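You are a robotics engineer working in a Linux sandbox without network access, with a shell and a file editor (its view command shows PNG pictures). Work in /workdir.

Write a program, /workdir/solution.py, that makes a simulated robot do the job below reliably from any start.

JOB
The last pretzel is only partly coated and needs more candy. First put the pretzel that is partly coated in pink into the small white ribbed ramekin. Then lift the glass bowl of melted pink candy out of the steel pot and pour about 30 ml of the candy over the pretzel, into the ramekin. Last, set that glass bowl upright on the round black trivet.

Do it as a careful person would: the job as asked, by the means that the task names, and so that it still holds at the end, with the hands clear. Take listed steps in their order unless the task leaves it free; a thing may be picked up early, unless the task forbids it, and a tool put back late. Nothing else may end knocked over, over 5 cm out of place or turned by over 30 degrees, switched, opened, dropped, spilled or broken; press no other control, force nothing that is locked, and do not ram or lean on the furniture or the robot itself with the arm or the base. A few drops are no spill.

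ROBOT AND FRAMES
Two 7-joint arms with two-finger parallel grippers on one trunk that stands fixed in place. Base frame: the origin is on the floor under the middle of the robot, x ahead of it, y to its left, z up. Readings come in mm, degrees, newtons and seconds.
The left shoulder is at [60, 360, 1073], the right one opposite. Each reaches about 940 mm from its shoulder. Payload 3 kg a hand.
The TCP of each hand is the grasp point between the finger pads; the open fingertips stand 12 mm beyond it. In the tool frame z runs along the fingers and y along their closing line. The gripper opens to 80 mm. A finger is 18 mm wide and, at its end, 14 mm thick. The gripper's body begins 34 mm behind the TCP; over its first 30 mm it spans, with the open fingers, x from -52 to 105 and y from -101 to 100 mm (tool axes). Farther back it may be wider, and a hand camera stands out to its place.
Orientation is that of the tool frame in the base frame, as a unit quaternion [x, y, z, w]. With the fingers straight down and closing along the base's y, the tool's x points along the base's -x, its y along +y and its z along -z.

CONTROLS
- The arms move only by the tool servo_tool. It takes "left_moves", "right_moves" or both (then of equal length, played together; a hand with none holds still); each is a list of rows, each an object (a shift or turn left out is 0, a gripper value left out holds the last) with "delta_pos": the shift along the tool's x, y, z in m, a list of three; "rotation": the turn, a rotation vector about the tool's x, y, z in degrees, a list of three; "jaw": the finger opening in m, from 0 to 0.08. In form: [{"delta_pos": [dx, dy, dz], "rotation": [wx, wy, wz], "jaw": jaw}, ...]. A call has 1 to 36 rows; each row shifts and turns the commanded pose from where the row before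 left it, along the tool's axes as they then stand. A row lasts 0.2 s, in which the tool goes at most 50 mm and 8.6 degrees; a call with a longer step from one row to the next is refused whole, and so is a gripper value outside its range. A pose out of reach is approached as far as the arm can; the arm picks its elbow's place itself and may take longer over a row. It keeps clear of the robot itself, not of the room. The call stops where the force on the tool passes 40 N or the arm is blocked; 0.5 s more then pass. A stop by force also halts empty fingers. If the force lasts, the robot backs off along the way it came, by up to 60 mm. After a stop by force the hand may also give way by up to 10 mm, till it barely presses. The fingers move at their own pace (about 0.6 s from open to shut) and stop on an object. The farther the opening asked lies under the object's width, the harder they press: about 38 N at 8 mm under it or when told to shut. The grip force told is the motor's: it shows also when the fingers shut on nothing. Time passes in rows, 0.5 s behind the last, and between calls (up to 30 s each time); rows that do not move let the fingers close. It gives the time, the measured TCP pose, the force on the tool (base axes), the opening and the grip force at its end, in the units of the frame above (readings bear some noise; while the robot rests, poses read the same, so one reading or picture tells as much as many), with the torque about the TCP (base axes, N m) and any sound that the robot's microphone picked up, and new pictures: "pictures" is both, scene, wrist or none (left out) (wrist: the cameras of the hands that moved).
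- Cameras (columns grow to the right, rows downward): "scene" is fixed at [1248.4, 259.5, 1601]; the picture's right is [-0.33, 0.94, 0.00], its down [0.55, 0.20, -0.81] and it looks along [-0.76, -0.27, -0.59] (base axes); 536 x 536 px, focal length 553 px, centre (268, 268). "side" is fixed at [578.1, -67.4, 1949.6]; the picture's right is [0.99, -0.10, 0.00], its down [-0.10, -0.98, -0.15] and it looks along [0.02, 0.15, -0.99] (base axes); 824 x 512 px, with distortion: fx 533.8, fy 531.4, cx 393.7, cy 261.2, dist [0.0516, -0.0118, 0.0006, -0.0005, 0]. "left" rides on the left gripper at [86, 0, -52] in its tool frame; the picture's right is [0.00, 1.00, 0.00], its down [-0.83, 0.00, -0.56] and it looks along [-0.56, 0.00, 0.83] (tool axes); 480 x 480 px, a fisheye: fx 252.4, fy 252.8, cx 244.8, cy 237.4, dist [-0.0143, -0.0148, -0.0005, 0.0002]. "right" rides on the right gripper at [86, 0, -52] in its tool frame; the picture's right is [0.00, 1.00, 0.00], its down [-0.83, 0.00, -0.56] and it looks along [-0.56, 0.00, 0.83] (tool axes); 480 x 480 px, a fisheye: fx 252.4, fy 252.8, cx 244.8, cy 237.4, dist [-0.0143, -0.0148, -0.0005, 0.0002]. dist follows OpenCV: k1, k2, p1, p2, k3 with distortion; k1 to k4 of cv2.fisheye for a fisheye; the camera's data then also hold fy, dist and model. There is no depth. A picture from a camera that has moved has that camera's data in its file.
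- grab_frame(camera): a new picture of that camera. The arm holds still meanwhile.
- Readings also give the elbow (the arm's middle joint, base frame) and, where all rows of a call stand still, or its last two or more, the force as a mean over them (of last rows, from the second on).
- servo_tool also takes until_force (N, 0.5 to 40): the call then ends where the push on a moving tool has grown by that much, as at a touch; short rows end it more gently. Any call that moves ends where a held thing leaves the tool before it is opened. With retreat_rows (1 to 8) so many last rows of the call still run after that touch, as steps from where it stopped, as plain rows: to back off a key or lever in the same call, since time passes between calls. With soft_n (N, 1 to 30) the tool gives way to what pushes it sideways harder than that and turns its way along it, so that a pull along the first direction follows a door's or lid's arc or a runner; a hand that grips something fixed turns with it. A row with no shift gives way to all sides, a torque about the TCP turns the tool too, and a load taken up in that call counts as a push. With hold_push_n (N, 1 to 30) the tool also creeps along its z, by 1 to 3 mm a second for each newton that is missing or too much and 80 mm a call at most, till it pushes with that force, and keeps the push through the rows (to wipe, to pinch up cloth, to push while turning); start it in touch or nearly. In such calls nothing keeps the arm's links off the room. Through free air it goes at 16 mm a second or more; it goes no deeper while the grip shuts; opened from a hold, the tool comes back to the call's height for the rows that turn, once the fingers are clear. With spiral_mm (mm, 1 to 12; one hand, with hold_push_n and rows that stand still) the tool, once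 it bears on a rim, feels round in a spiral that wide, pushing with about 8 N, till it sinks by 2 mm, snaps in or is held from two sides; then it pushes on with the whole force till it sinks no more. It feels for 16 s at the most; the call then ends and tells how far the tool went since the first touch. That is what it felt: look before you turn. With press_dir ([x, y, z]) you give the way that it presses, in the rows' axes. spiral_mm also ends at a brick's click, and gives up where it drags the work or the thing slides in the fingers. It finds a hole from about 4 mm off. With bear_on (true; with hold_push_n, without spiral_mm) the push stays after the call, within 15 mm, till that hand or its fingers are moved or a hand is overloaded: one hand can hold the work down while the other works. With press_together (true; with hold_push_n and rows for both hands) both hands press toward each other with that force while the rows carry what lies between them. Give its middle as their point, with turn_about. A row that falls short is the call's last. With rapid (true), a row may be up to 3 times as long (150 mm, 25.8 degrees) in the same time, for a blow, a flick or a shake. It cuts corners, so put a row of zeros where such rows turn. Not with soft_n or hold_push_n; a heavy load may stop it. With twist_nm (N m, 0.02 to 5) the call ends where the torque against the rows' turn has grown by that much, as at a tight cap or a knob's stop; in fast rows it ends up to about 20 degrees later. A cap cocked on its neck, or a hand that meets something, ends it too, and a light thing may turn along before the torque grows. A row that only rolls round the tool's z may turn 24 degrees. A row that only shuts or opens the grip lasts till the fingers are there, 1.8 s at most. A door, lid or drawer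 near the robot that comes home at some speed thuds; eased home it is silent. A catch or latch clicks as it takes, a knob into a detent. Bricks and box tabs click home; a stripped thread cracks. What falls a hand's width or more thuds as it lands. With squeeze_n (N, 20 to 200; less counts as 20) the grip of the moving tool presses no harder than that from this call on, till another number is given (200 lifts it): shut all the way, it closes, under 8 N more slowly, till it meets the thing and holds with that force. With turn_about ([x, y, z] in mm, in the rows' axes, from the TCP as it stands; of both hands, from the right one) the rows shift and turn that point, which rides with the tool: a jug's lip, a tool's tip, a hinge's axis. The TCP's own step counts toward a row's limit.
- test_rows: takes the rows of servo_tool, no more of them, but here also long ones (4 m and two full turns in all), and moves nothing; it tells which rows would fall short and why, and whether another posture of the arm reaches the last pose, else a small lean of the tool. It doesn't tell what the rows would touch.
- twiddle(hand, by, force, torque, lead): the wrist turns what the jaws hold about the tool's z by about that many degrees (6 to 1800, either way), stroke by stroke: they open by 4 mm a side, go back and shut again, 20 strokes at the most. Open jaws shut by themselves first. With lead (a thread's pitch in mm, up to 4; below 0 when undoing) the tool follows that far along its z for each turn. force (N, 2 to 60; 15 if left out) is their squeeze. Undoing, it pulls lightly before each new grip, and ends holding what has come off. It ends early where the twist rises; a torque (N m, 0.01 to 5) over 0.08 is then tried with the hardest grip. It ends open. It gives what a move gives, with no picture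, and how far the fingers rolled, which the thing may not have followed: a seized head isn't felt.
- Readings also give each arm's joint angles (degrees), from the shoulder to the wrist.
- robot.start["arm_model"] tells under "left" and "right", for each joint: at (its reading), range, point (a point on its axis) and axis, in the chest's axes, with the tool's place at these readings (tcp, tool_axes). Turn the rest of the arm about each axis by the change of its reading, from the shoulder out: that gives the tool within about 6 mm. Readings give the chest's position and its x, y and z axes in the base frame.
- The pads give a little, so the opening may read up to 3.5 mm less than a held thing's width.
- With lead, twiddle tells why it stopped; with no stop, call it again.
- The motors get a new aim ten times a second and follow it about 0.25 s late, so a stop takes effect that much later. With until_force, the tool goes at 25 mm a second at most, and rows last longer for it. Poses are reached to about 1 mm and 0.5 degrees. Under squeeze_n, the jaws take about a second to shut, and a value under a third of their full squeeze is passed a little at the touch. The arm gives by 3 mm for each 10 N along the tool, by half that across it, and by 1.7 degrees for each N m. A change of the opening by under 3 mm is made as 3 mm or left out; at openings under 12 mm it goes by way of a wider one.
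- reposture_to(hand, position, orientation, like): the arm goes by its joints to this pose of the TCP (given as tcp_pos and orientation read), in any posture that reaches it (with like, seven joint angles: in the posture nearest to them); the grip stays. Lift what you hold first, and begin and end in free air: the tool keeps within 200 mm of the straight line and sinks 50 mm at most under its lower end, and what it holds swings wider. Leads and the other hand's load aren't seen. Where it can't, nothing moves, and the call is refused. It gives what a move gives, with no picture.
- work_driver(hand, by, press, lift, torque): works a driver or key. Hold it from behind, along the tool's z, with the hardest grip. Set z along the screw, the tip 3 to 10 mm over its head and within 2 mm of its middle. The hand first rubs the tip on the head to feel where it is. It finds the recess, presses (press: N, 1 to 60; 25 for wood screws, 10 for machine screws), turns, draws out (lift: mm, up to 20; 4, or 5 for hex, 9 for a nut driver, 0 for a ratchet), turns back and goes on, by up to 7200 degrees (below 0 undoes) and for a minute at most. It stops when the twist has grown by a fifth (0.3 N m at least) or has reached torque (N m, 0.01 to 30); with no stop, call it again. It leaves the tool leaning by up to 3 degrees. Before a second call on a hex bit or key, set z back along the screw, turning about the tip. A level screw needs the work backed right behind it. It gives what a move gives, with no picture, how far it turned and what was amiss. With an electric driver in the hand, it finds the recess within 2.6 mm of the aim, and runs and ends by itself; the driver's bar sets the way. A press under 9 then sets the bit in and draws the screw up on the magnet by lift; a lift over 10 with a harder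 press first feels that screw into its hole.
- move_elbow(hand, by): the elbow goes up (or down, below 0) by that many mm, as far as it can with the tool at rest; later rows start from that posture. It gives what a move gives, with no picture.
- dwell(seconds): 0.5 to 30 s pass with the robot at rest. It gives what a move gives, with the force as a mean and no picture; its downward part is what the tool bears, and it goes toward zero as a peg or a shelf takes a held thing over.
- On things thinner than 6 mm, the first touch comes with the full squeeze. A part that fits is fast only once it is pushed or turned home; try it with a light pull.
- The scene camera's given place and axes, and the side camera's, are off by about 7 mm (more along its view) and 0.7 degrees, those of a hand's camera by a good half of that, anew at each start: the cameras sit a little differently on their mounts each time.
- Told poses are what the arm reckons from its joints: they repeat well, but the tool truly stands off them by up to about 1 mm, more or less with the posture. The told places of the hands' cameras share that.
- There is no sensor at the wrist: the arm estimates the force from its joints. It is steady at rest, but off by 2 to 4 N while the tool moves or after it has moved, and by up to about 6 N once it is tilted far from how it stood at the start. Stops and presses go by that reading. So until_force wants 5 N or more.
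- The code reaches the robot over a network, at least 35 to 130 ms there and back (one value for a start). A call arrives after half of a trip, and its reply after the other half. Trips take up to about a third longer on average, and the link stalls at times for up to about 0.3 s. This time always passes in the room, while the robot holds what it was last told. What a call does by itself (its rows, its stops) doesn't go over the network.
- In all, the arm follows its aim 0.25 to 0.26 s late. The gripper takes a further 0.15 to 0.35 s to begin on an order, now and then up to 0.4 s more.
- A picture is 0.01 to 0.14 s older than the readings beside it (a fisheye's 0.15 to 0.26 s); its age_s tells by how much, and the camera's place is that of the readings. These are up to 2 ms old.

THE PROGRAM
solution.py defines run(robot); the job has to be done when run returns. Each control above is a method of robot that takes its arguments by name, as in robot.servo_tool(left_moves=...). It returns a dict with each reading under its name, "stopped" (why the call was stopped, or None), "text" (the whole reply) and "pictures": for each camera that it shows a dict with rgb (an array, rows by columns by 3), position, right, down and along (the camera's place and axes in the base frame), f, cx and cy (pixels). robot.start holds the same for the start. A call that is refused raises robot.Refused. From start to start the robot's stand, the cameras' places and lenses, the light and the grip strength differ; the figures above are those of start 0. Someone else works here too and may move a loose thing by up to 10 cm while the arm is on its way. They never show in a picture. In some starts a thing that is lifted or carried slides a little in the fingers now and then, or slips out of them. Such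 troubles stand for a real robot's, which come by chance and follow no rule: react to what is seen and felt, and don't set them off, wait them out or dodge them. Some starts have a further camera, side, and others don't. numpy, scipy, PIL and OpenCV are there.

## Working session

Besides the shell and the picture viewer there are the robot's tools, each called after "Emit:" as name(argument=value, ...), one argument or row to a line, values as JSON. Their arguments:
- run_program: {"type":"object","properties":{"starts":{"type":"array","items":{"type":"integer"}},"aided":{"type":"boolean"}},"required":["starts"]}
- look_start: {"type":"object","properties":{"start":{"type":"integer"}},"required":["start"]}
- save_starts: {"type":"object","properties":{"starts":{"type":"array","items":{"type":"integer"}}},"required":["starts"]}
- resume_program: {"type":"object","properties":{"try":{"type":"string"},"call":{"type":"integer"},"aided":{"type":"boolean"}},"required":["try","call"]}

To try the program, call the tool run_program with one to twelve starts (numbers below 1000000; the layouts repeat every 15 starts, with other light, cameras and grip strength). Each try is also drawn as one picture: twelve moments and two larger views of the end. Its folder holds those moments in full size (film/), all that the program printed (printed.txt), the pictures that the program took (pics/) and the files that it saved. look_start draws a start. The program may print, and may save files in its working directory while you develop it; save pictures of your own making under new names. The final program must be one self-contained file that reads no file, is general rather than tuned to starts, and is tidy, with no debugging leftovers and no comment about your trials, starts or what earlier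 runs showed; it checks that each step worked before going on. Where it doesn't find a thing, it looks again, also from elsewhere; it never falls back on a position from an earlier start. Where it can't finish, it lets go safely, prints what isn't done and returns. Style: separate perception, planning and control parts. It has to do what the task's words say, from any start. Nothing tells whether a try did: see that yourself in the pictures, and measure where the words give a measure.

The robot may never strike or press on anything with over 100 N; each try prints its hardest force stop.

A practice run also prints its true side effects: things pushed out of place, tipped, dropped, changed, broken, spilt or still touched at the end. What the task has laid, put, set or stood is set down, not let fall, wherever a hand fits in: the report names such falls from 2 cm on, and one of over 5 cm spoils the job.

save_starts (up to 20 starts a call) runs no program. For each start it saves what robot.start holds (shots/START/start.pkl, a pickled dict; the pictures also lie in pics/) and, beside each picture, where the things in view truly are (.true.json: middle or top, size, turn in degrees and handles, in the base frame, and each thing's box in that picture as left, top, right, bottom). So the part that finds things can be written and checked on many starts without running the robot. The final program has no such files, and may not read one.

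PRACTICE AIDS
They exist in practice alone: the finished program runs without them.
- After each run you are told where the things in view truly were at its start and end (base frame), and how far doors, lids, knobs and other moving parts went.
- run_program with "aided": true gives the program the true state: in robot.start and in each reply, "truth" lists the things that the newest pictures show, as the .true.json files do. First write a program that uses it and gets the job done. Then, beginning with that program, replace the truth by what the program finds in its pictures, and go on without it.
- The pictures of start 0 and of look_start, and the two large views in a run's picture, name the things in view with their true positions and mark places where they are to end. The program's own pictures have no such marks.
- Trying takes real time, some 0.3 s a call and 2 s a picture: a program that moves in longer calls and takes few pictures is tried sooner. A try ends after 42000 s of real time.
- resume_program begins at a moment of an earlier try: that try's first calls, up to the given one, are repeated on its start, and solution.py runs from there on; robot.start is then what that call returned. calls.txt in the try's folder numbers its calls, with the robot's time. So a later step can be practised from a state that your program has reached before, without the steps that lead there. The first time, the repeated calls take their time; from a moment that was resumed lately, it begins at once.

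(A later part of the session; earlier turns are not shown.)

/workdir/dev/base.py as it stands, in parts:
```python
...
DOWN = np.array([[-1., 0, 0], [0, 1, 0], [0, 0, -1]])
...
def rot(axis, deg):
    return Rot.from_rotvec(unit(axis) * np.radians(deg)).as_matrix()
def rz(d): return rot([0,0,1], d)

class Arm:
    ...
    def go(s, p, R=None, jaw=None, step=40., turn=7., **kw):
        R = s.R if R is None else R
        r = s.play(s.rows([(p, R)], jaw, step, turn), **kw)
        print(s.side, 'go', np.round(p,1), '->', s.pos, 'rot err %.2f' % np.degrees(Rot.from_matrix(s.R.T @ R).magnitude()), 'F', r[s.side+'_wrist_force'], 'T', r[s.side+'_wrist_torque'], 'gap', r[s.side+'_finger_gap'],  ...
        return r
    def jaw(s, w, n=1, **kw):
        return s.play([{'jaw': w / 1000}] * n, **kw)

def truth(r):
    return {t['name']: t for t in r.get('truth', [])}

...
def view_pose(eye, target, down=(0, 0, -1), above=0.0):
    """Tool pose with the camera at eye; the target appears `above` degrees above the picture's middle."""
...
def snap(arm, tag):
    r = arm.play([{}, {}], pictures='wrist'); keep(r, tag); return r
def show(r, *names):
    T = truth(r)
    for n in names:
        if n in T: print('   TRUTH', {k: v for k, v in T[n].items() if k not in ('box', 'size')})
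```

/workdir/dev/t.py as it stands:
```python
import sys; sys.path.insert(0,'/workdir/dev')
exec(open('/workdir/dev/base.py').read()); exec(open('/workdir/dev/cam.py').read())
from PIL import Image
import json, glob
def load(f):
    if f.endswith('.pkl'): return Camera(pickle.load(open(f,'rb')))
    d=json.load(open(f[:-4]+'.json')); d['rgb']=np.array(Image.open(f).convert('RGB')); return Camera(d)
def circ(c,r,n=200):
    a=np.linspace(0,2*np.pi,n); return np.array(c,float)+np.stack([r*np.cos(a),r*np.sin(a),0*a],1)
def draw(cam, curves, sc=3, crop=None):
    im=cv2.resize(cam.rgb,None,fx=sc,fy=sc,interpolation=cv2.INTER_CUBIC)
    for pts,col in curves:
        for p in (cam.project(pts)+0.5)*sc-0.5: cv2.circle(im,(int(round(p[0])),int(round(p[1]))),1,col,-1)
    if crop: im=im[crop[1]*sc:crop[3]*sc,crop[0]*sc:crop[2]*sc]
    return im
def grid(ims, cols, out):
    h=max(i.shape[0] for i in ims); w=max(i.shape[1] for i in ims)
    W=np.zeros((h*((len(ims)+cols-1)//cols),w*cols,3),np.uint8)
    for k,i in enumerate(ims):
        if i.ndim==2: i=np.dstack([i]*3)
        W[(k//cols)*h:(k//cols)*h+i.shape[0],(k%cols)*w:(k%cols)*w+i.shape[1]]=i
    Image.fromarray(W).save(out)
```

Emit:
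run_program(
  starts=[1,4,10,16],
  aided=true,
)

```text
start 1: the program ran to its end; ended at 27 s after 11 calls; force stops 0; side effects: candy bowl is still touched; picture: runs/005_start1/film.png
truly, at the start (base frame, mm): pink dipped pretzel middle [560.0, -209.0, 937.0], turned -90.0 degrees; ramekin middle [650.0, -60.0, 938.0], turned -90.0 degrees; glass dipping bowl middle [590.0, 277.0, 1038.0], turned -90.0 degrees; trivet middle [560.0, -210.0, 924.0], turned -90.0 degrees; steamer insert middle [599.0, 280.0, 1025.0], turned -79.0 degrees; small glass bowl middle [568.0, 105.0, 934.0], turned -90.0 degrees; steel pot middle [598.0, 280.0, 988.0], turned -80.0 degrees; ribbed spoon middle [581.0, 20.0, 923.0], turned -6.0 degrees; parchment sheet middle [641.0, 26.0, 917.0], its own corners [[489.0, 300.0, 915.0], [496.0, -271.0, 926.0], [791.0, -192.0, 945.0], [794.0, 300.0, 915.0]], 99% lying open; parchment box lid middle [783.0, -237.0, 956.0], turned to -0.0 degrees (shut 0.0, open 150.0); parchment paper box middle [783.0, -237.0, 935.0], turned -143.0 degrees; dial middle [820.0, -430.0, 963.0], turned to 0.0 degrees (shut 0.0, open 355.0); kitchen scale middle [585.0, -565.0, 924.0], turned -90.0 degrees; kitchen towel middle [639.0, 395.0, 917.0], its own corners [[473.0, 566.0, 917.0], [519.0, 198.0, 917.0], [803.0, 224.0, 917.0], [765.0, 588.0, 917.0]], 100% lying open; kitchen timer middle [820.0, -430.0, 932.0], turned -105.0 degrees; kitchen scale tare button middle [499.0, -620.0, 934.0], slid to -0.0 (shut 0.0, open 2.0)
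truly, at the end (base frame, mm): pink dipped pretzel middle [560.0, -209.0, 937.0], turned -90.0 degrees; ramekin middle [650.0, -60.0, 938.0], turned -90.0 degrees; glass dipping bowl middle [591.0, 289.0, 1153.0], turned -90.0 degrees; trivet middle [560.0, -210.0, 924.0], turned -90.0 degrees; steamer insert middle [599.0, 291.0, 1025.0], turned -80.0 degrees; steel pot middle [599.0, 291.0, 988.0], turned -80.0 degrees; kitchen towel middle [639.0, 395.0, 917.0], its own corners [[473.0, 566.0, 917.0], [519.0, 198.0, 917.0], [803.0, 224.0, 917.0], [765.0, 588.0, 917.0]], 100% lying open; small glass bowl middle [568.0, 105.0, 934.0], turned -90.0 degrees; parchment box lid middle [783.0, -237.0, 956.0], turned to -0.0 degrees (shut 0.0, open 150.0); plain pretzel middle [852.0, 453.0, 955.0], turned 24.0 degrees; plain pretzel middle [861.0, 412.0, 946.0], turned 18.0 degrees; plain pretzel middle [853.0, 449.0, 949.0], turned -25.0 degrees; plain pretzel middle [862.0, 403.0, 942.0], turned -61.0 degrees; plain pretzel middle [874.0, 357.0, 945.0], turned -155.0 degrees; plain pretzel middle [851.0, 447.0, 938.0], turned -57.0 degrees; plain pretzel middle [867.0, 396.0, 938.0], turned -129.0 degrees
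truly, parts that move: parchment box lid turns from 0 (shut) to 150 (open) degrees: -0 at the start, -0 to -0 on the way, -0 at the end; dial turns from 0 (shut) to 355 (open) degrees: 0 at the start, 0 to 0 on the way, 0 at the end; kitchen scale tare button slides from 0 (shut) to 2 (open) mm: -0 at the start, -0 to -0 on the way, -0 at the end
VAR (90, 1066, 100)
left go [ 590.   344.5 1130. ] -> [ 589.9  344.5 1129.9] rot err 0.26 F [0.4, -1.1, -1.2] T [0.13, 0.05, -0.07] gap 20.3 0.1 J [7.9, -5.1, -6.0, 115.8, -0.5, 69.4, 1.9] t 1.8
left go [ 590.   344.5 1066. ] -> [ 590.   344.3 1065.6] rot err 0.16 F [-0.9, 0.3, 1.0] T [0.01, -0.16, 0.04] gap 20.3 0.1 J [7.7, -2.6, -5.9, 122.4, -0.4, 60.2, 1.9] t 5.5
   TRUTH {'name': 'glass dipping bowl', 'centre': [590.0, 277.0, 1038.0], 'yaw': -90.0, 'tilt': 0, 'foot_top_z': [1001.0, 1076.0]}
   TRUTH {'name': 'glass dipping bowl', 'centre': [590.0, 274.0, 1038.0], 'yaw': -90.0, 'tilt': 0, 'foot_top_z': [1001.0, 1076.0]}
10.7 24.9 [-1.1, 0.6, 0.2] [-0.37, -0.12, -0.05]
left go [ 590.   344.5 1080. ] -> [ 590.2  344.3 1078.2] rot err 0.73 F [-0.5, -1.3, -5.8] T [0.22, -0.02, -0.03] gap 9.9 25.2 J [7.8, -3.3, -5.8, 121.3, -1.1, 61.9, 2.3] t 10.0
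   TRUTH {'name': 'glass dipping bowl', 'centre': [590.0, 276.0, 1044.0], 'yaw': -90.0, 'tilt': 6, 'foot_top_z': [999.0, 1089.0]}
left go [ 590.   344.5 1200. ] -> [ 590.2  345.6 1201.2] rot err 0.26 F [0.4, -0.5, -10.0] T [0.48, -0.01, -0.08] gap 10.4 25.4 J [7.5, -6.0, -5.5, 106.3, -0.8, 79.6, 2.2] t 14.2
   TRUTH {'name': 'glass dipping bowl', 'centre': [591.0, 289.0, 1153.0], 'yaw': -90.0, 'tilt': 20, 'foot_top_z': [1091.0, 1215.0]}
10.4 24.7 [-0.2, -0.3, -8.5] [0.48, 0.02, -0.12]
   TRUTH {'name': 'glass dipping bowl', 'centre': [591.0, 289.0, 1153.0], 'yaw': -90.0, 'tilt': 20, 'foot_top_z': [1091.0, 1215.0]}

start 4: the program ran to its end; ended at 28 s after 11 calls; force stops 0; side effects: candy bowl is still touched; picture: runs/005_start4/film.png
truly, at the start (base frame, mm): pink dipped pretzel middle [560.0, -209.0, 937.0], turned -90.0 degrees; ramekin middle [650.0, -60.0, 938.0], turned -90.0 degrees; glass dipping bowl middle [590.0, 277.0, 1038.0], turned -90.0 degrees; trivet middle [560.0, -210.0, 924.0], turned -90.0 degrees; steamer insert middle [599.0, 280.0, 1025.0], turned -79.0 degrees; steel pot middle [598.0, 280.0, 988.0], turned -80.0 degrees; small glass bowl middle [568.0, 105.0, 934.0], turned -90.0 degrees; ribbed spoon middle [581.0, 20.0, 923.0], turned -6.0 degrees; parchment sheet middle [641.0, 26.0, 917.0], its own corners [[489.0, 300.0, 915.0], [496.0, -271.0, 926.0], [789.0, -190.0, 949.0], [794.0, 300.0, 915.0]], 99% lying open; parchment box lid middle [783.0, -237.0, 956.0], turned to -0.0 degrees (shut 0.0, open 150.0); parchment paper box middle [783.0, -237.0, 935.0], turned -143.0 degrees; kitchen towel middle [639.0, 395.0, 917.0], its own corners [[473.0, 566.0, 917.0], [519.0, 198.0, 917.0], [803.0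, 224.0, 917.0], [765.0, 588.0, 917.0]], 100% lying open; dial middle [820.0, -430.0, 963.0], turned to 0.0 degrees (shut 0.0, open 355.0)
truly, at the end (base frame, mm): pink dipped pretzel middle [560.0, -209.0, 937.0], turned -90.0 degrees; ramekin middle [650.0, -60.0, 938.0], turned -90.0 degrees; glass dipping bowl middle [591.0, 278.0, 1178.0], turned -90.0 degrees; trivet middle [560.0, -210.0, 924.0], turned -90.0 degrees; steamer insert middle [599.0, 280.0, 1025.0], turned -79.0 degrees; steel pot middle [598.0, 279.0, 988.0], turned -79.0 degrees; kitchen towel middle [639.0, 395.0, 917.0], its own corners [[473.0, 566.0, 917.0], [519.0, 198.0, 917.0], [803.0, 224.0, 917.0], [765.0, 588.0, 917.0]], 100% lying open; plain pretzel middle [852.0, 453.0, 955.0], turned 24.0 degrees; plain pretzel middle [861.0, 412.0, 946.0], turned 18.0 degrees; plain pretzel middle [862.0, 403.0, 942.0], turned -61.0 degrees; plain pretzel middle [853.0, 449.0, 949.0], turned -25.0 degrees; plain pretzel middle [874.0, 357.0, 945.0], turned -155.0 degrees; small glass bowl middle [568.0, 105.0, 934.0], turned -90.0 degrees; pretzel bag middle [892.0, 414.0, 964.0]; plain pretzel middle [867.0, 396.0, 938.0], turned -129.0 degrees; plain pretzel middle [851.0, 447.0, 938.0], turned -57.0 degrees
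truly, parts that move: parchment box lid turns from 0 (shut) to 150 (open) degrees: -0 at the start, -0 to -0 on the way, -0 at the end; dial turns from 0 (shut) to 355 (open) degrees: 0 at the start, 0 to 0 on the way, 0 at the end
VAR (60, 1056, 100)
left go [ 623.8  335.5 1130. ] -> [ 623.2  335.9 1130.4] rot err 0.31 F [-0.7, 0.5, -0.1] T [-0.19, 0.0, 0.09] gap 19.7 0.0 J [10.6, 0.8, -8.1, 108.7, 0.0, 70.5, -27.9] t 2.0
left go [ 623.8  335.5 1056. ] -> [ 624.   335.5 1056.3] rot err 0.57 F [0.4, -1.1, -0.3] T [0.02, 0.13, 0.16] gap 19.7 0.1 J [10.2, 3.7, -8.0, 116.2, 0.9, 60.1, -27.8] t 6.3
   TRUTH {'name': 'glass dipping bowl', 'centre': [590.0, 277.0, 1038.0], 'yaw': -90.0, 'tilt': 0, 'foot_top_z': [1001.0, 1076.0]}
   TRUTH {'name': 'glass dipping bowl', 'centre': [590.0, 277.0, 1039.0], 'yaw': -90.0, 'tilt': 0, 'foot_top_z': [1001.0, 1076.0]}
4.8 35.0 [0.7, -0.5, 1.6] [-0.38, 0.34, 0.17]
left go [ 623.8  335.5 1070. ] -> [ 623.6  335.3 1068.1] rot err 1.00 F [-2.6, -1.3, -3.3] T [-0.1, -0.13, 0.2] gap 3.7 35.3 J [10.5, 2.7, -7.8, 115.8, -0.6, 61.0, -26.9] t 10.8
   TRUTH {'name': 'glass dipping bowl', 'centre': [591.0, 279.0, 1044.0], 'yaw': -90.0, 'tilt': 6, 'foot_top_z': [997.0, 1091.0]}
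left go [ 623.8  335.5 1200. ] -> [ 624.3  335.4 1201. ] rot err 0.16 F [0.5, -2.1, -8.3] T [0.45, -0.19, 0.04] gap 4.1 35.0 J [10.0, 0.5, -7.5, 98.8, 0.1, 80.9, -27.6] t 15.2
   TRUTH {'name': 'glass dipping bowl', 'centre': [591.0, 278.0, 1178.0], 'yaw': -90.0, 'tilt': 5, 'foot_top_z': [1132.0, 1223.0]}
4.1 35.2 [0.4, -2.0, -7.9] [0.44, -0.19, 0.04]
   TRUTH {'name': 'glass dipping bowl', 'centre': [591.0, 278.0, 1178.0], 'yaw': -90.0, 'tilt': 5, 'foot_top_z': [1132.0, 1223.0]}

start 10: the program ran to its end; ended at 28 s after 11 calls; force stops 0; side effects: candy bowl is still touched; picture: runs/005_start10/film.png
truly, at the start (base frame, mm): pink dipped pretzel middle [560.0, -209.0, 937.0], turned -90.0 degrees; ramekin middle [650.0, -60.0, 938.0], turned -90.0 degrees; glass dipping bowl middle [590.0, 277.0, 1038.0], turned -90.0 degrees; trivet middle [560.0, -210.0, 924.0], turned -90.0 degrees; steamer insert middle [599.0, 280.0, 1025.0], turned -80.0 degrees; steel pot middle [599.0, 279.0, 988.0], turned -80.0 degrees; small glass bowl middle [568.0, 105.0, 934.0], turned -90.0 degrees; parchment box lid middle [783.0, -237.0, 956.0], turned to -0.0 degrees (shut 0.0, open 150.0); ribbed spoon middle [581.0, 20.0, 923.0], turned -6.0 degrees; parchment sheet middle [641.0, 26.0, 917.0], its own corners [[489.0, 300.0, 915.0], [496.0, -272.0, 926.0], [790.0, -191.0, 948.0], [794.0, 300.0, 915.0]], 99% lying open; kitchen towel middle [639.0, 395.0, 917.0], its own corners [[473.0, 566.0, 917.0], [519.0, 198.0, 917.0], [803.0, 224.0, 917.0], [765.0, 588.0, 917.0]], 100% lying open; parchment paper box middle [783.0, -237.0, 935.0], turned -143.0 degrees; dial middle [820.0, -430.0, 963.0], turned to 0.0 degrees (shut 0.0, open 355.0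); kitchen timer middle [820.0, -430.0, 932.0], turned -105.0 degrees; kitchen scale middle [585.0, -565.0, 924.0], turned -90.0 degrees
truly, at the end (base frame, mm): pink dipped pretzel middle [560.0, -209.0, 937.0], turned -90.0 degrees; ramekin middle [650.0, -60.0, 938.0], turned -90.0 degrees; glass dipping bowl middle [591.0, 277.0, 1176.0], turned -90.0 degrees; trivet middle [560.0, -210.0, 924.0], turned -90.0 degrees; steamer insert middle [599.0, 280.0, 1025.0], turned -79.0 degrees; steel pot middle [598.0, 279.0, 988.0], turned -80.0 degrees; kitchen towel middle [639.0, 395.0, 917.0], its own corners [[473.0, 566.0, 917.0], [519.0, 198.0, 917.0], [803.0, 224.0, 917.0], [765.0, 588.0, 917.0]], 100% lying open; plain pretzel middle [852.0, 453.0, 955.0], turned 24.0 degrees; plain pretzel middle [861.0, 412.0, 946.0], turned 18.0 degrees; small glass bowl middle [568.0, 105.0, 934.0], turned -90.0 degrees; plain pretzel middle [862.0, 403.0, 942.0], turned -61.0 degrees; plain pretzel middle [875.0, 357.0, 945.0], turned -155.0 degrees; plain pretzel middle [853.0, 449.0, 949.0], turned -25.0 degrees; plain pretzel middle [867.0, 396.0, 938.0], turned -129.0 degrees; pretzel bag middle [892.0, 413.0, 964.0]; plain pretzel middle [873.0, 370.0, 937.0], turned 142.0 degrees
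truly, parts that move: parchment box lid turns from 0 (shut) to 150 (open) degrees: -0 at the start, -0 to -0 on the way, -0 at the end; dial turns from 0 (shut) to 355 (open) degrees: 0 at the start, 0 to 0 on the way, 0 at the end
VAR (60, 1049, 200)
left go [ 623.8  335.5 1130. ] -> [ 623.6  336.  1130.6] rot err 0.37 F [-0.3, 0.5, 2.3] T [0.0, -0.06, 0.0] gap 20.1 0.0 J [4.9, 0.9, -2.5, 108.5, 0.1, 70.8, -28.0] t 1.6
STOPPED stopped in row 21 (left hand): the force on the tool changed by as much as was asked; the commanded pose now lies on the row's line, as far along as the tool got
left go [ 623.8  335.5 1049. ] -> [ 623.7  335.3 1055.1] rot err 0.58 F [-2.6, 0.3, -0.9] T [-0.15, -0.33, -0.02] gap 19.9 0.0 J [4.9, 3.6, -2.3, 116.6, -0.2, 59.7, -26.9] t 6.4
   TRUTH {'name': 'glass dipping bowl', 'centre': [590.0, 278.0, 1038.0], 'yaw': -90.0, 'tilt': 0, 'foot_top_z': [1001.0, 1076.0]}
   TRUTH {'name': 'glass dipping bowl', 'centre': [590.0, 277.0, 1039.0], 'yaw': -90.0, 'tilt': 0, 'foot_top_z': [1001.0, 1077.0]}
4.8 36.3 [-1.3, -1.0, 1.8] [-0.41, 0.36, -0.01]
left go [ 623.8  335.5 1063. ] -> [ 623.5  336.  1062.3] rot err 0.15 F [-0.8, 0.0, 1.1] T [-0.55, 0.13, 0.03] gap 4.2 35.7 J [4.8, 3.2, -2.4, 115.9, 0.1, 60.8, -27.5] t 10.7
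   TRUTH {'name': 'glass dipping bowl', 'centre': [590.0, 279.0, 1042.0], 'yaw': -90.0, 'tilt': 3, 'foot_top_z': [999.0, 1085.0]}
left go [ 623.8  335.5 1200. ] -> [ 623.1  333.4 1199.3] rot err 1.06 F [-0.8, -0.5, -6.7] T [0.53, -0.44, -0.03] gap 4.0 36.0 J [5.0, -0.2, -1.9, 99.9, -1.0, 79.9, -26.7] t 15.1
   TRUTH {'name': 'glass dipping bowl', 'centre': [591.0, 277.0, 1176.0], 'yaw': -90.0, 'tilt': 6, 'foot_top_z': [1128.0, 1223.0]}
4.0 36.0 [-0.8, -1.1, -6.3] [0.59, -0.44, -0.02]
   TRUTH {'name': 'glass dipping bowl', 'centre': [591.0, 277.0, 1176.0], 'yaw': -90.0, 'tilt': 6, 'foot_top_z': [1128.0, 1223.0]}

start 16: the program ran to its end; ended at 28 s after 11 calls; force stops 0; side effects: candy bowl is still touched; picture: runs/005_start16/film.png
truly, at the start (base frame, mm): pink dipped pretzel middle [560.0, -209.0, 937.0], turned -90.0 degrees; ramekin middle [650.0, -60.0, 938.0], turned -90.0 degrees; glass dipping bowl middle [590.0, 277.0, 1038.0], turned -90.0 degrees; trivet middle [560.0, -210.0, 924.0], turned -90.0 degrees; steamer insert middle [599.0, 280.0, 1025.0], turned -79.0 degrees; small glass bowl middle [568.0, 105.0, 934.0], turned -90.0 degrees; steel pot middle [598.0, 280.0, 988.0], turned -80.0 degrees; ribbed spoon middle [581.0, 20.0, 923.0], turned -6.0 degrees; parchment sheet middle [641.0, 26.0, 917.0], its own corners [[489.0, 300.0, 915.0], [496.0, -271.0, 926.0], [790.0, -192.0, 945.0], [794.0, 300.0, 915.0]], 99% lying open; dial middle [820.0, -430.0, 963.0], turned to 0.0 degrees (shut 0.0, open 355.0); parchment box lid middle [783.0, -237.0, 956.0], turned to -0.0 degrees (shut 0.0, open 150.0); kitchen scale middle [585.0, -565.0, 924.0], turned -90.0 degrees; parchment paper box middle [783.0, -237.0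, 935.0], turned -143.0 degrees; kitchen timer middle [820.0, -430.0, 932.0], turned -105.0 degrees; lid middle [800.0, -575.0, 974.0], turned -87.0 degrees
truly, at the end (base frame, mm): pink dipped pretzel middle [560.0, -209.0, 937.0], turned -90.0 degrees; ramekin middle [650.0, -60.0, 938.0], turned -90.0 degrees; glass dipping bowl middle [591.0, 279.0, 1176.0], turned -90.0 degrees; trivet middle [560.0, -210.0, 924.0], turned -90.0 degrees; steamer insert middle [599.0, 280.0, 1025.0], turned -79.0 degrees; steel pot middle [598.0, 279.0, 988.0], turned -79.0 degrees; kitchen towel middle [639.0, 395.0, 917.0], its own corners [[473.0, 566.0, 917.0], [519.0, 198.0, 917.0], [803.0, 224.0, 917.0], [765.0, 588.0, 917.0]], 100% lying open; plain pretzel middle [852.0, 453.0, 955.0], turned 24.0 degrees; plain pretzel middle [861.0, 412.0, 946.0], turned 18.0 degrees; plain pretzel middle [862.0, 403.0, 942.0], turned -61.0 degrees; plain pretzel middle [853.0, 449.0, 949.0], turned -25.0 degrees; plain pretzel middle [874.0, 357.0, 945.0], turned -155.0 degrees; small glass bowl middle [568.0, 105.0, 934.0], turned -90.0 degrees; pretzel bag middle [892.0, 414.0, 964.0]; plain pretzel middle [867.0, 396.0, 938.0], turned -129.0 degrees; plain pretzel middle [851.0, 447.0, 938.0], turned -57.0 degrees
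truly, parts that move: dial turns from 0 (shut) to 355 (open) degrees: 0 at the start, 0 to 0 on the way, 0 at the end; parchment box lid turns from 0 (shut) to 150 (open) degrees: -0 at the start, -0 to -0 on the way, -0 at the end
VAR (60, 1060, 200)
left go [ 623.8  335.5 1130. ] -> [ 624.   336.2 1130.6] rot err 0.16 F [-0.1, -0.4, 0.4] T [0.14, -0.04, -0.04] gap 20.3 0.1 J [11.0, 0.8, -8.7, 108.7, 0.3, 70.4, -27.7] t 2.2
left go [ 623.8  335.5 1060. ] -> [ 623.8  336.  1060.1] rot err 0.23 F [1.2, -2.0, 1.4] T [0.21, 0.14, 0.11] gap 20.3 0.2 J [10.8, 3.4, -8.5, 116.0, 0.6, 60.5, -27.8] t 6.4
   TRUTH {'name': 'glass dipping bowl', 'centre': [590.0, 277.0, 1038.0], 'yaw': -90.0, 'tilt': 0, 'foot_top_z': [1001.0, 1076.0]}
   TRUTH {'name': 'glass dipping bowl', 'centre': [590.0, 277.0, 1039.0], 'yaw': -90.0, 'tilt': 1, 'foot_top_z': [1000.0, 1078.0]}
4.4 41.7 [2.2, -0.1, 3.7] [-0.52, 0.51, 0.17]
left go [ 623.8  335.5 1074. ] -> [ 623.4  335.4 1071.6] rot err 1.39 F [0.6, -2.1, -6.3] T [0.22, 0.18, -0.04] gap 3.9 41.9 J [11.0, 2.5, -8.3, 115.5, -1.0, 61.5, -26.8] t 11.3
   TRUTH {'name': 'glass dipping bowl', 'centre': [590.0, 279.0, 1044.0], 'yaw': -90.0, 'tilt': 6, 'foot_top_z': [997.0, 1092.0]}
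left go [ 623.8  335.5 1200. ] -> [ 623.4  336.7 1201.4] rot err 0.27 F [0.9, 0.0, -8.1] T [0.34, -0.15, -0.01] gap 3.9 41.5 J [10.4, 0.2, -8.0, 99.0, 0.0, 80.8, -27.8] t 15.5
   TRUTH {'name': 'glass dipping bowl', 'centre': [591.0, 279.0, 1176.0], 'yaw': -90.0, 'tilt': 5, 'foot_top_z': [1130.0, 1222.0]}
3.9 41.9 [0.1, 0.3, -7.7] [0.33, -0.2, 0.03]
   TRUTH {'name': 'glass dipping bowl', 'centre': [591.0, 279.0, 1176.0], 'yaw': -90.0, 'tilt': 5, 'foot_top_z': [1130.0, 1222.0]}
```

```bash
cd /workdir; cat >> dev/base.py <<'E'

_log = open('log.txt', 'w')
def print(*a):
    _log.write(' '.join(str(x) for x in a) + '\n'); _log.flush()
def hz(az): return np.array([np.cos(np.radians(az)), np.sin(np.radians(az)), 0.])
UP = np.array([0., 0, 1])
E
sed -i "s#_log = open('log.txt', 'w')#_log = open('log.txt', 'w') if 'NOLOG' not in globals() else None#; s#^def print(\*a):#def _print(*a):#" dev/base.py; echo "if _log: print = _print" >> dev/base.py; sed -i '1i NOLOG=1' dev/t.py
cat > dev/e5.py <<'E'
def pretzel(R, T):
    k = np.array(T['ramekin']['centre']); pz = np.array(T['pink dipped pretzel']['centre'])
    Q = rz(90) @ DOWN
    R.go([pz[0], pz[1], 990], Q, jaw=60)
    R.go([pz[0], pz[1], 947], Q, step=10)
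    r = R.jaw(0, squeeze_n=20)
    R.go([pz[0], pz[1], 1000], Q, step=20)
    R.go([k[0], k[1], 1000], Q)
    r = R.go([k[0], k[1], 949], Q, step=8)
    R.jaw(r['right_finger_gap'] + 5)
    R.go([k[0], k[1], 1040], Q, step=15)

def run(robot):
    st = dict(robot.start)
    L, R = Arm(robot, 'left', st), Arm(robot, 'right', st)
    T = truth(robot.start)
    b = np.array(T['glass dipping bowl']['centre']); k = np.array(T['ramekin']['centre'])
    pretzel(R, T)
    c = np.array([k[0], k[1], 945.]); el = np.radians(48); az = 255
    p, QR = view_pose(c + 150 * (np.cos(el) * hz(az) + np.sin(el) * UP), c, down=UP, above=10)
    print(p, QR)
    R.go(p + [0, -60, 60], QR, jaw=0)
    az = 150
    Q = rz(az + 90) @ DOWN
    g = b + 67.5 * hz(az)
    L.go([g[0], g[1], 1130], Q, jaw=20)
    r = L.go([g[0], g[1], 1058], Q, step=4, until_force=6)
    r = L.jaw(0, squeeze_n=200); r = snap(L, 'g2'); show(r, 'glass dipping bowl')
    g = L.pos
    C = Q.T @ (np.array([b[0], b[1], 1076]) - g)   # rim centre in the tool frame
    sag = rot([1, 0, 0], 5)
    L.go(g + [0, 0, 20], Q, step=4)
    L.go(g + [0, 0, 110], Q, step=10); r = snap(L, 'g4'); show(r, 'glass dipping bowl')
    S = Q.T   # bowl axes in the tool frame
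    S = sag @ S; C = sag @ C
    print('bowl up', Q @ S[:, 2], 'centre', L.pos + Q @ (C - 37 * S[:, 2]))
    d = hz(240)
    def pose(tilt, lip):
        B = rot(np.cross(UP, d), tilt)
        centre = lip - B @ (66 * d)
        Rt = B @ S.T
        return centre - Rt @ C, Rt
    lip = np.array([k[0], k[1], 1170.]) - 8 * d
    L.go(*pose(0, lip), step=20, turn=3)
    lip[2] = 1060
    L.go(*pose(0, lip), step=15); r = snap(L, 'g5'); show(r, 'glass dipping bowl')
    lip[2] = 1030
    L.go(*pose(30, lip), step=10, turn=2); r = snap(L, 'g6'); show(r, 'glass dipping bowl')
    R.go(p, QR); r = snap(R, 'h0'); show(r, 'glass dipping bowl')
    lip[2] = 1020
    for t in (34, 37, 39, 41):
        L.go(*pose(t, lip), step=10, turn=0.5); r = snap(R, 'h%d' % t); show(r, 'glass dipping bowl')
    r = snap(L, 'g7')
E
cat dev/base.py dev/e5.py > solution.py
```

```text
(no output)
```

Emit:
run_program(
  starts=[1],
  aided=true,
)

```text
start 1: the program ran to its end; ended at 87 s after 34 calls; force stops 0; side effects: candy bowl is still touched; picture: runs/006_start1/film.png
truly, at the start (base frame, mm): pink dipped pretzel middle [560.0, -209.0, 937.0], turned -90.0 degrees; ramekin middle [650.0, -60.0, 938.0], turned -90.0 degrees; glass dipping bowl middle [590.0, 277.0, 1038.0], turned -90.0 degrees; trivet middle [560.0, -210.0, 924.0], turned -90.0 degrees; steamer insert middle [599.0, 280.0, 1025.0], turned -79.0 degrees; small glass bowl middle [568.0, 105.0, 934.0], turned -90.0 degrees; steel pot middle [598.0, 280.0, 988.0], turned -80.0 degrees; ribbed spoon middle [581.0, 20.0, 923.0], turned -6.0 degrees; parchment sheet middle [641.0, 26.0, 917.0], its own corners [[489.0, 300.0, 915.0], [496.0, -271.0, 926.0], [791.0, -192.0, 945.0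], [794.0, 300.0, 915.0]], 99% lying open; parchment box lid middle [783.0, -237.0, 956.0], turned to -0.0 degrees (shut 0.0, open 150.0); parchment paper box middle [783.0, -237.0, 935.0], turned -143.0 degrees; dial middle [820.0, -430.0, 963.0], turned to 0.0 degrees (shut 0.0, open 355.0); kitchen scale middle [585.0, -565.0, 924.0], turned -90.0 degrees; kitchen towel middle [639.0, 395.0, 917.0], its own corners [[473.0, 566.0, 917.0], [519.0, 198.0, 917.0], [803.0, 224.0, 917.0], [765.0, 588.0, 917.0]], 100% lying open; kitchen timer middle [820.0, -430.0, 932.0], turned -105.0 degrees; kitchen scale tare button middle [499.0, -620.0, 934.0], slid to -0.0 (shut 0.0, open 2.0)
truly, at the end (base frame, mm): pink dipped pretzel middle [648.0, -60.0, 928.0], turned -93.0 degrees; ramekin middle [650.0, -60.0, 938.0], turned -90.0 degrees; glass dipping bowl middle [692.0, 20.0, 1017.0], turned -88.0 degrees; trivet middle [560.0, -210.0, 924.0], turned -90.0 degrees; parchment sheet middle [641.0, 26.0, 918.0], its own corners [[489.0, 300.0, 915.0], [496.0, -271.0, 926.0], [788.0, -188.0, 953.0], [794.0, 300.0, 915.0]], 99% lying open; ribbed spoon middle [581.0, 20.0, 923.0], turned -6.0 degrees; small glass bowl middle [568.0, 105.0, 934.0], turned -90.0 degrees; parchment box lid middle [783.0, -237.0, 956.0], turned to -0.0 degrees (shut 0.0, open 150.0); parchment paper box middle [783.0, -237.0, 935.0], turned -143.0 degrees; steamer insert middle [599.0, 280.0, 1025.0], turned -80.0 degrees; steel pot middle [599.0, 279.0, 988.0], turned -79.0 degrees; spoon rest middle [870.0, 0.0, 929.0], turned 0.0 degrees; candy-coated spoon middle [868.0, -8.0, 934.0], turned 1.0 degrees; kitchen towel middle [639.0, 395.0, 917.0], its own corners [[473.0, 566.0, 917.0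], [519.0, 198.0, 917.0], [803.0, 224.0, 917.0], [765.0, 588.0, 917.0]], 100% lying open; plain pretzel middle [874.0, 357.0, 945.0], turned -155.0 degrees; plain pretzel middle [871.0, 367.0, 930.0], turned 94.0 degrees
truly, parts that move: parchment box lid turns from 0 (shut) to 150 (open) degrees: -0 at the start, -0 to -0 on the way, -0 at the end; dial turns from 0 (shut) to 355 (open) degrees: 0 at the start, 0 to 0 on the way, 0 at the end; kitchen scale tare button slides from 0 (shut) to 2 (open) mm: -0 at the start, -0 to -0 on the way, -0 at the end; fourth island drawer slides from 0 (shut) to 420 (open) mm: 0 at the start, 0 to 0 on the way, 0 at the end
```

```bash
cd /workdir; tail -n +11 runs/006_start1/log.txt | sed -e "s/'name': 'glass dipping bowl', //" -e 's/ J \[.*\] t/ t/' | cut -c1-190; python3 - <<'E'
exec(open('/workdir/dev/t.py').read())
d='runs/006_start1/k_'
ims=[draw(load(d+n+'.pkl'),[],1) for n in ['g4_left','g6_left','g7_left','h0_right','h37_right','h41_right']]
grid(ims,3,'v/a.png')
E
```

```text
left go [ 531.5  310.8 1130. ] -> [ 531.3  310.7 1129.1] rot err 0.30 F [-0.7, -1.2, 0.4] T [0.17, -0.14, -0.02] gap 19.8 0.1 t 20.2
STOPPED stopped in row 18 (left hand): the force on the tool changed by as much as was asked; the commanded pose now lies on the row's line, as far along as the tool got
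left go [ 531.5  310.8 1058. ] -> [ 531.6  310.5 1060.7] rot err 0.19 F [-0.5, -0.5, 1.6] T [0.07, -0.1, -0.02] gap 19.8 0.0 t 24.9
   TRUTH {'centre': [592.0, 277.0, 1039.0], 'yaw': -90.0, 'tilt': 0, 'foot_top_z': [1001.0, 1076.0]}
left go [ 531.9  311.  1080.1] -> [ 532.   310.4 1078.2] rot err 1.24 F [-0.8, -0.2, -6.4] T [0.08, 0.11, -0.1] gap 6.2 24.9 t 33.0
left go [ 531.9  311.  1170.1] -> [ 531.   311.  1171.3] rot err 0.28 F [0.3, 0.8, -9.9] T [0.28, 0.42, -0.07] gap 6.2 24.4 t 35.6
   TRUTH {'centre': [587.0, 278.0, 1142.0], 'yaw': -91.0, 'tilt': 7, 'foot_top_z': [1092.0, 1192.0]}
bowl up [ 0.07547909 -0.04357787  0.9961947 ] centre [ 587.18555193  278.24757208 1144.81330927]
left go [ 628.9   38.1 1154.1] -> [ 627.5   37.6 1154.2] rot err 0.47 F [-0.7, 0.7, -8.7] T [0.19, 0.4, -0.08] gap 6.2 25.0 t 40.1
left go [ 628.9   38.1 1044.1] -> [ 628.6   38.3 1044.5] rot err 0.29 F [0.2, -0.9, -7.8] T [0.38, 0.5, -0.05] gap 6.2 24.8 t 42.3
   TRUTH {'centre': [687.0, 4.0, 1020.0], 'yaw': -91.0, 'tilt': 2, 'foot_top_z': [979.0, 1062.0]}
left go [ 628.4   37.3 1049.4] -> [ 628.8   37.7 1048. ] rot err 8.81 F [0.2, -0.8, -8.9] T [0.25, 0.56, -0.12] gap 6.2 25.2 t 47.0
   TRUTH {'centre': [691.0, 11.0, 1025.0], 'yaw': -89.0, 'tilt': 21, 'foot_top_z': [954.0, 1095.0]}
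right go [ 649.3  -62.5 1033.1] -> [ 650.7  -64.6 1032. ] rot err 0.75 F [-0.2, -8.0, -0.6] T [0.35, -0.05, -0.06] gap 0.0 10.6 t 50.6
   TRUTH {'centre': [692.0, 20.0, 1017.0], 'yaw': -88.0, 'tilt': 23, 'foot_top_z': [949.0, 1086.0]}
left go [ 627.7   36.  1043.9] -> [ 630.    42.1 1046.8] rot err 13.19 F [0.8, 4.1, -8.2] T [0.32, 0.59, 0.48] gap 8.1 25.0 t 57.6
   TRUTH {'centre': [692.0, 20.0, 1017.0], 'yaw': -88.0, 'tilt': 23, 'foot_top_z': [949.0, 1086.0]}
left go [ 627.    34.8 1047.3] -> [ 630.    42.  1046.8] rot err 16.23 F [0.7, 4.3, -8.1] T [0.32, 0.57, 0.46] gap 8.1 24.9 t 65.7
   TRUTH {'centre': [692.0, 20.0, 1017.0], 'yaw': -88.0, 'tilt': 23, 'foot_top_z': [949.0, 1086.0]}
left go [ 626.5   33.9 1049.4] -> [ 630.    42.  1046.9] rot err 18.22 F [0.9, 4.4, -7.9] T [0.33, 0.6, 0.46] gap 8.3 24.4 t 75.2
   TRUTH {'centre': [692.0, 20.0, 1017.0], 'yaw': -88.0, 'tilt': 23, 'foot_top_z': [949.0, 1086.0]}
left go [ 626.    33.  1051.6] -> [ 630.    41.9 1047. ] rot err 20.22 F [1.0, 4.1, -8.0] T [0.34, 0.6, 0.48] gap 8.3 24.4 t 85.5
   TRUTH {'centre': [692.0, 20.0, 1017.0], 'yaw': -88.0, 'tilt': 23, 'foot_top_z': [949.0, 1086.0]}
```

View /workdir/v/a.png

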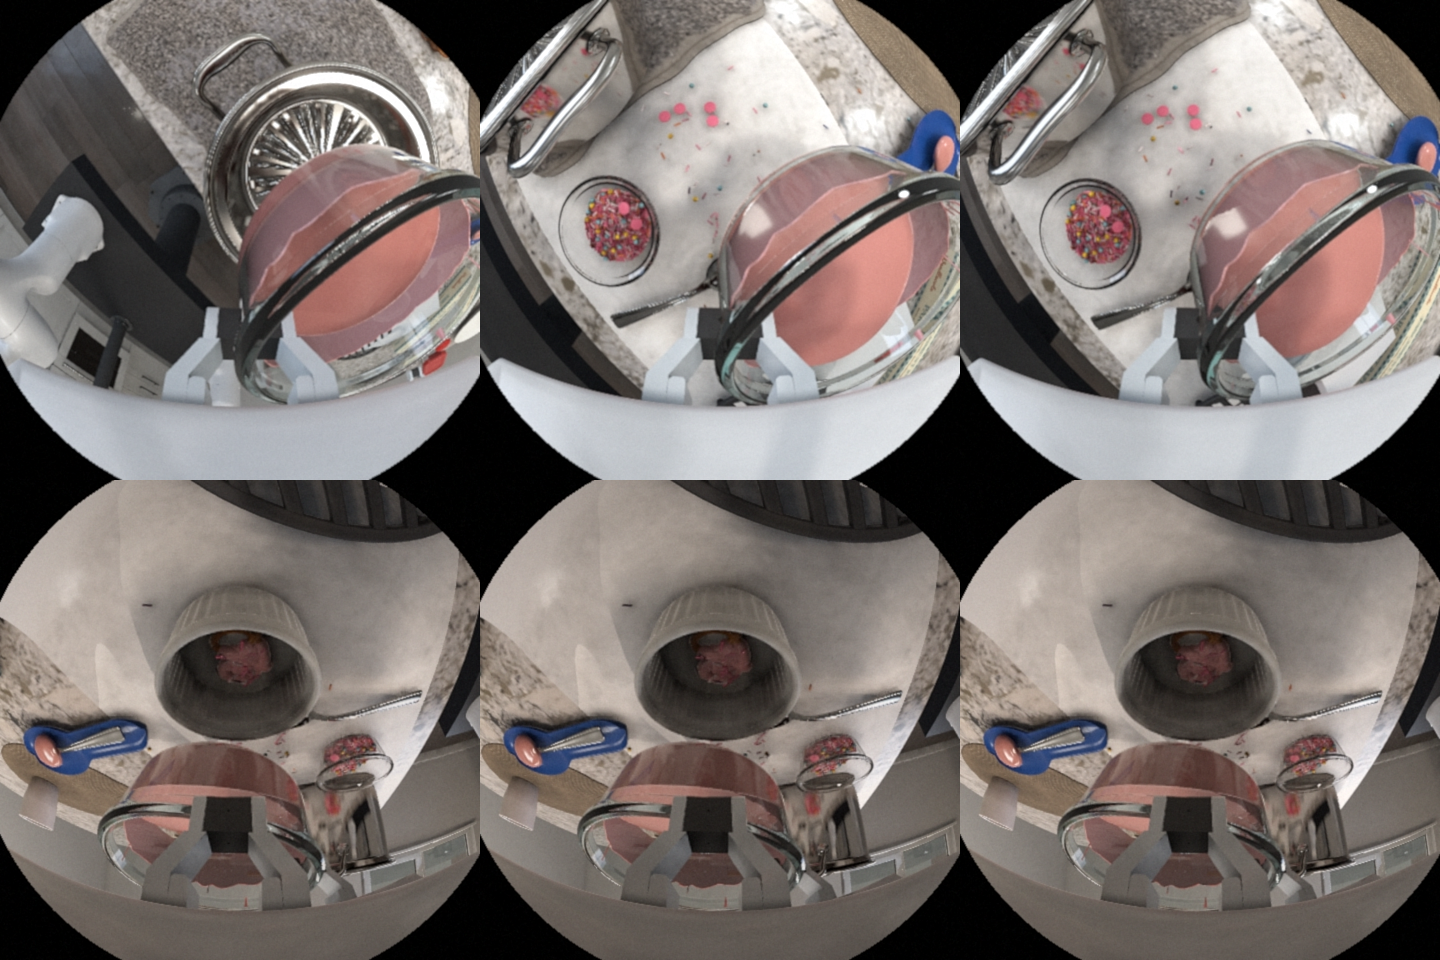

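```bash
cd /workdir; sed -n 14,22p runs/006_start1/calls.txt | tr '\n' ';'; cat > dev/e6.py <<'E'
def run(robot):
    st = dict(robot.start)
    L, R = Arm(robot, 'left', st), Arm(robot, 'right', st)
    k = np.array([650, -60, 938.])
    Q = rz(240) @ DOWN
    C = Q.T @ np.array([592 - 531.9, 277 - 311., 1076 - 1060.1])
    sag = rot([1, 0, 0], 7); S = sag @ Q.T; C = sag @ C
    c = np.array([k[0], k[1], 945.]); el = np.radians(52); az = 262
    p, QR = view_pose(c + 190 * (np.cos(el) * hz(az) + np.sin(el) * UP), c, down=-UP, above=8)
    print(p, QR)
    R.go(R.pos + [0, -100, 40])
    R.go(p + [0, -60, 100], QR); R.go(p, QR); snap(R, 'h00')
    d = hz(240)
    def pose(tilt, lip):
        B = rot(np.cross(UP, d), tilt)
        centre = lip - B @ (66 * d)
        Rt = B @ S.T
        return centre - Rt @ C, Rt
    lip = np.array([k[0], k[1], 1170.]) - 8 * d
    L.go(*pose(0, lip), step=20, turn=3)
    lip[2] = 1060
    L.go(*pose(0, lip), step=15); r = snap(R, 'h0'); show(r, 'glass dipping bowl')
    lip[2] = 1030
    L.go(*pose(30, lip), step=10, turn=2); r = snap(R, 'h30'); show(r, 'glass dipping bowl')
    lip[2] = 1022
    for t in (35, 38, 40, 42, 44):
        L.go(*pose(t, lip), step=10, turn=0.5); r = snap(R, 'h%d' % t); show(r, 'glass dipping bowl')
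    r = snap(L, 'g7')
E
cat dev/base.py dev/e6.py > solution.py
```

```text
14 33.0 s servo_tool;15 35.6 s servo_tool;16 36.5 s servo_tool;17 40.1 s servo_tool;18 42.3 s servo_tool;19 43.2 s servo_tool;20 47.0 s servo_tool;21 48.0 s servo_tool;22 50.6 s servo_tool;
```

Emit:
resume_program(
  try="006_start1",
  call=16,
  aided=true,
)

```text
start 1: the program ran to its end; ended at 72 s after 20 calls; force stops 0; side effects: candy bowl tipped; candy bowl is still touched; picture: runs/007_start1/film.png
truly, at the start (base frame, mm): pink dipped pretzel middle [560.0, -209.0, 937.0], turned -90.0 degrees; ramekin middle [650.0, -60.0, 938.0], turned -90.0 degrees; glass dipping bowl middle [590.0, 277.0, 1038.0], turned -90.0 degrees; trivet middle [560.0, -210.0, 924.0], turned -90.0 degrees; steamer insert middle [599.0, 280.0, 1025.0], turned -79.0 degrees; small glass bowl middle [568.0, 105.0, 934.0], turned -90.0 degrees; steel pot middle [598.0, 280.0, 988.0], turned -80.0 degrees; ribbed spoon middle [581.0, 20.0, 923.0], turned -6.0 degrees; parchment sheet middle [641.0, 26.0, 917.0], its own corners [[489.0, 300.0, 915.0], [496.0, -271.0, 926.0], [791.0, -192.0, 945.0], [794.0, 300.0, 915.0]], 99% lying open; parchment box lid middle [783.0, -237.0, 956.0], turned to -0.0 degrees (shut 0.0, open 150.0); parchment paper box middle [783.0, -237.0, 935.0], turned -143.0 degrees; dial middle [820.0, -430.0, 963.0], turned to 0.0 degrees (shut 0.0, open 355.0); kitchen scale middle [585.0, -565.0, 924.0], turned -90.0 degrees; kitchen towel middle [639.0, 395.0, 917.0], its own corners [[473.0, 566.0, 917.0], [519.0, 198.0, 917.0], [803.0, 224.0, 917.0], [765.0, 588.0, 917.0]], 100% lying open; kitchen timer middle [820.0, -430.0, 932.0],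 turned -105.0 degrees; kitchen scale tare button middle [499.0, -620.0, 934.0], slid to -0.0 (shut 0.0, open 2.0)
truly, at the end (base frame, mm): pink dipped pretzel middle [649.0, -59.0, 928.0], turned -95.0 degrees; ramekin middle [651.0, -59.0, 938.0], turned -91.0 degrees; glass dipping bowl middle [684.0, 3.0, 1033.0], turned -94.0 degrees; trivet middle [560.0, -210.0, 924.0], turned -90.0 degrees; ribbed spoon middle [581.0, 20.0, 923.0], turned -6.0 degrees; parchment sheet middle [641.0, 26.0, 918.0], its own corners [[489.0, 300.0, 915.0], [496.0, -271.0, 926.0], [788.0, -187.0, 954.0], [794.0, 300.0, 915.0]], 99% lying open; small glass bowl middle [568.0, 105.0, 934.0], turned -90.0 degrees; parchment box lid middle [783.0, -237.0, 956.0], turned to -0.0 degrees (shut 0.0, open 150.0); parchment paper box middle [783.0, -237.0, 935.0], turned -143.0 degrees; steamer insert middle [599.0, 280.0, 1025.0], turned -80.0 degrees; steel pot middle [599.0, 279.0, 988.0], turned -79.0 degrees; spoon rest middle [870.0, 0.0, 929.0], turned 0.0 degrees; candy-coated spoon middle [868.0, -8.0, 934.0], turned 1.0 degrees; kitchen towel middle [639.0, 395.0, 917.0], its own corners [[473.0, 566.0, 917.0], [519.0, 198.0, 917.0], [803.0, 224.0, 917.0], [765.0, 588.0, 917.0]], 100% lying open; kitchen scale middle [585.0, -565.0, 924.0], turned -90.0 degrees; plain pretzel middle [874.0, 357.0, 945.0], turned -155.0 degrees
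truly, parts that move: parchment box lid turns from 0 (shut) to 150 (open) degrees: -0 at the start, -0 to -0 on the way, -0 at the end; dial turns from 0 (shut) to 355 (open) degrees: 0 at the start, 0 to 0 on the way, 0 at the end; kitchen scale tare button slides from 0 (shut) to 2 (open) mm: -0 at the start, -0 to -0 on the way, -0 at the end; fourth island drawer slides from 0 (shut) to 420 (open) mm: 0 at the start, 0 to 0 on the way, 0 at the end
```

```bash
cd /workdir; cat > dev/lg.sh <<'E'
#!/bin/bash
sed -e "s/'name': 'glass dipping bowl', //" -e 's/ J \[.*\] t/ t/' "$1" | cut -c1-${2:-190}
E
chmod +x dev/lg.sh; dev/lg.sh runs/007_start1/log.txt | tail -n +7; python3 - <<'E'
exec(open('/workdir/dev/t.py').read())
d='runs/007_start1/k_'
ims=[draw(load(d+n+'.pkl'),[],2,(120,40,370,320)) for n in ['h30_right','h35_right','h38_right','h40_right','h42_right','h44_right']]
grid(ims,3,'v/a.png')
E
```

```text
left go [ 626.9   38.1 1154.1] -> [ 626.    37.2 1152.9] rot err 0.45 F [-0.8, -0.6, -8.9] T [0.35, 0.37, -0.02] gap 6.2 25.2 t 49.0
left go [ 626.9   38.1 1044.1] -> [ 626.3   38.2 1043.8] rot err 0.31 F [-0.5, -1.4, -8.4] T [0.42, 0.42, 0.02] gap 6.2 25.6 t 51.2
   TRUTH {'centre': [685.0, 4.0, 1022.0], 'yaw': -90.0, 'tilt': 1, 'foot_top_z': [983.0, 1060.0]}
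left go [ 626.5   37.4 1048.9] -> [ 626.9   36.6 1049. ] rot err 0.32 F [0.3, -0.6, -7.8] T [0.4, 0.54, 0.12] gap 6.2 25.0 t 56.0
   TRUTH {'centre': [690.0, 10.0, 1029.0], 'yaw': -89.0, 'tilt': 30, 'foot_top_z': [946.0, 1112.0]}
left go [ 625.5   35.7 1046.5] -> [ 624.9   35.4 1047.1] rot err 0.14 F [0.8, -1.1, -5.3] T [0.16, 0.54, 0.1] gap 6.8 25.1 t 59.7
   TRUTH {'centre': [686.0, 6.0, 1025.0], 'yaw': -93.0, 'tilt': 34, 'foot_top_z': [939.0, 1111.0]}
left go [ 624.9   34.6 1049.7] -> [ 624.8   34.6 1049.4] rot err 0.39 F [0.7, -1.4, -6.5] T [0.27, 0.56, 0.02] gap 7.0 25.1 t 62.6
   TRUTH {'centre': [685.0, 5.0, 1027.0], 'yaw': -94.0, 'tilt': 37, 'foot_top_z': [938.0, 1116.0]}
left go [ 624.4   33.7 1051.9] -> [ 624.9   34.4 1051.3] rot err 0.30 F [-0.4, -1.5, -7.2] T [0.36, 0.48, 0.07] gap 7.0 25.1 t 65.0
   TRUTH {'centre': [685.0, 5.0, 1028.0], 'yaw': -95.0, 'tilt': 38, 'foot_top_z': [939.0, 1118.0]}
left go [ 623.8   32.8 1053.9] -> [ 623.7   32.4 1053.9] rot err 0.30 F [1.0, -1.4, -6.6] T [0.24, 0.73, 0.12] gap 7.3 25.0 t 67.6
   TRUTH {'centre': [684.0, 3.0, 1031.0], 'yaw': -94.0, 'tilt': 40, 'foot_top_z': [940.0, 1123.0]}
left go [ 623.2   31.8 1056. ] -> [ 623.6   31.8 1056.1] rot err 0.29 F [0.0, -2.6, -7.8] T [0.49, 0.54, 0.11] gap 7.3 25.1 t 69.9
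   TRUTH {'centre': [684.0, 3.0, 1033.0], 'yaw': -94.0, 'tilt': 42, 'foot_top_z': [940.0, 1126.0]}
```

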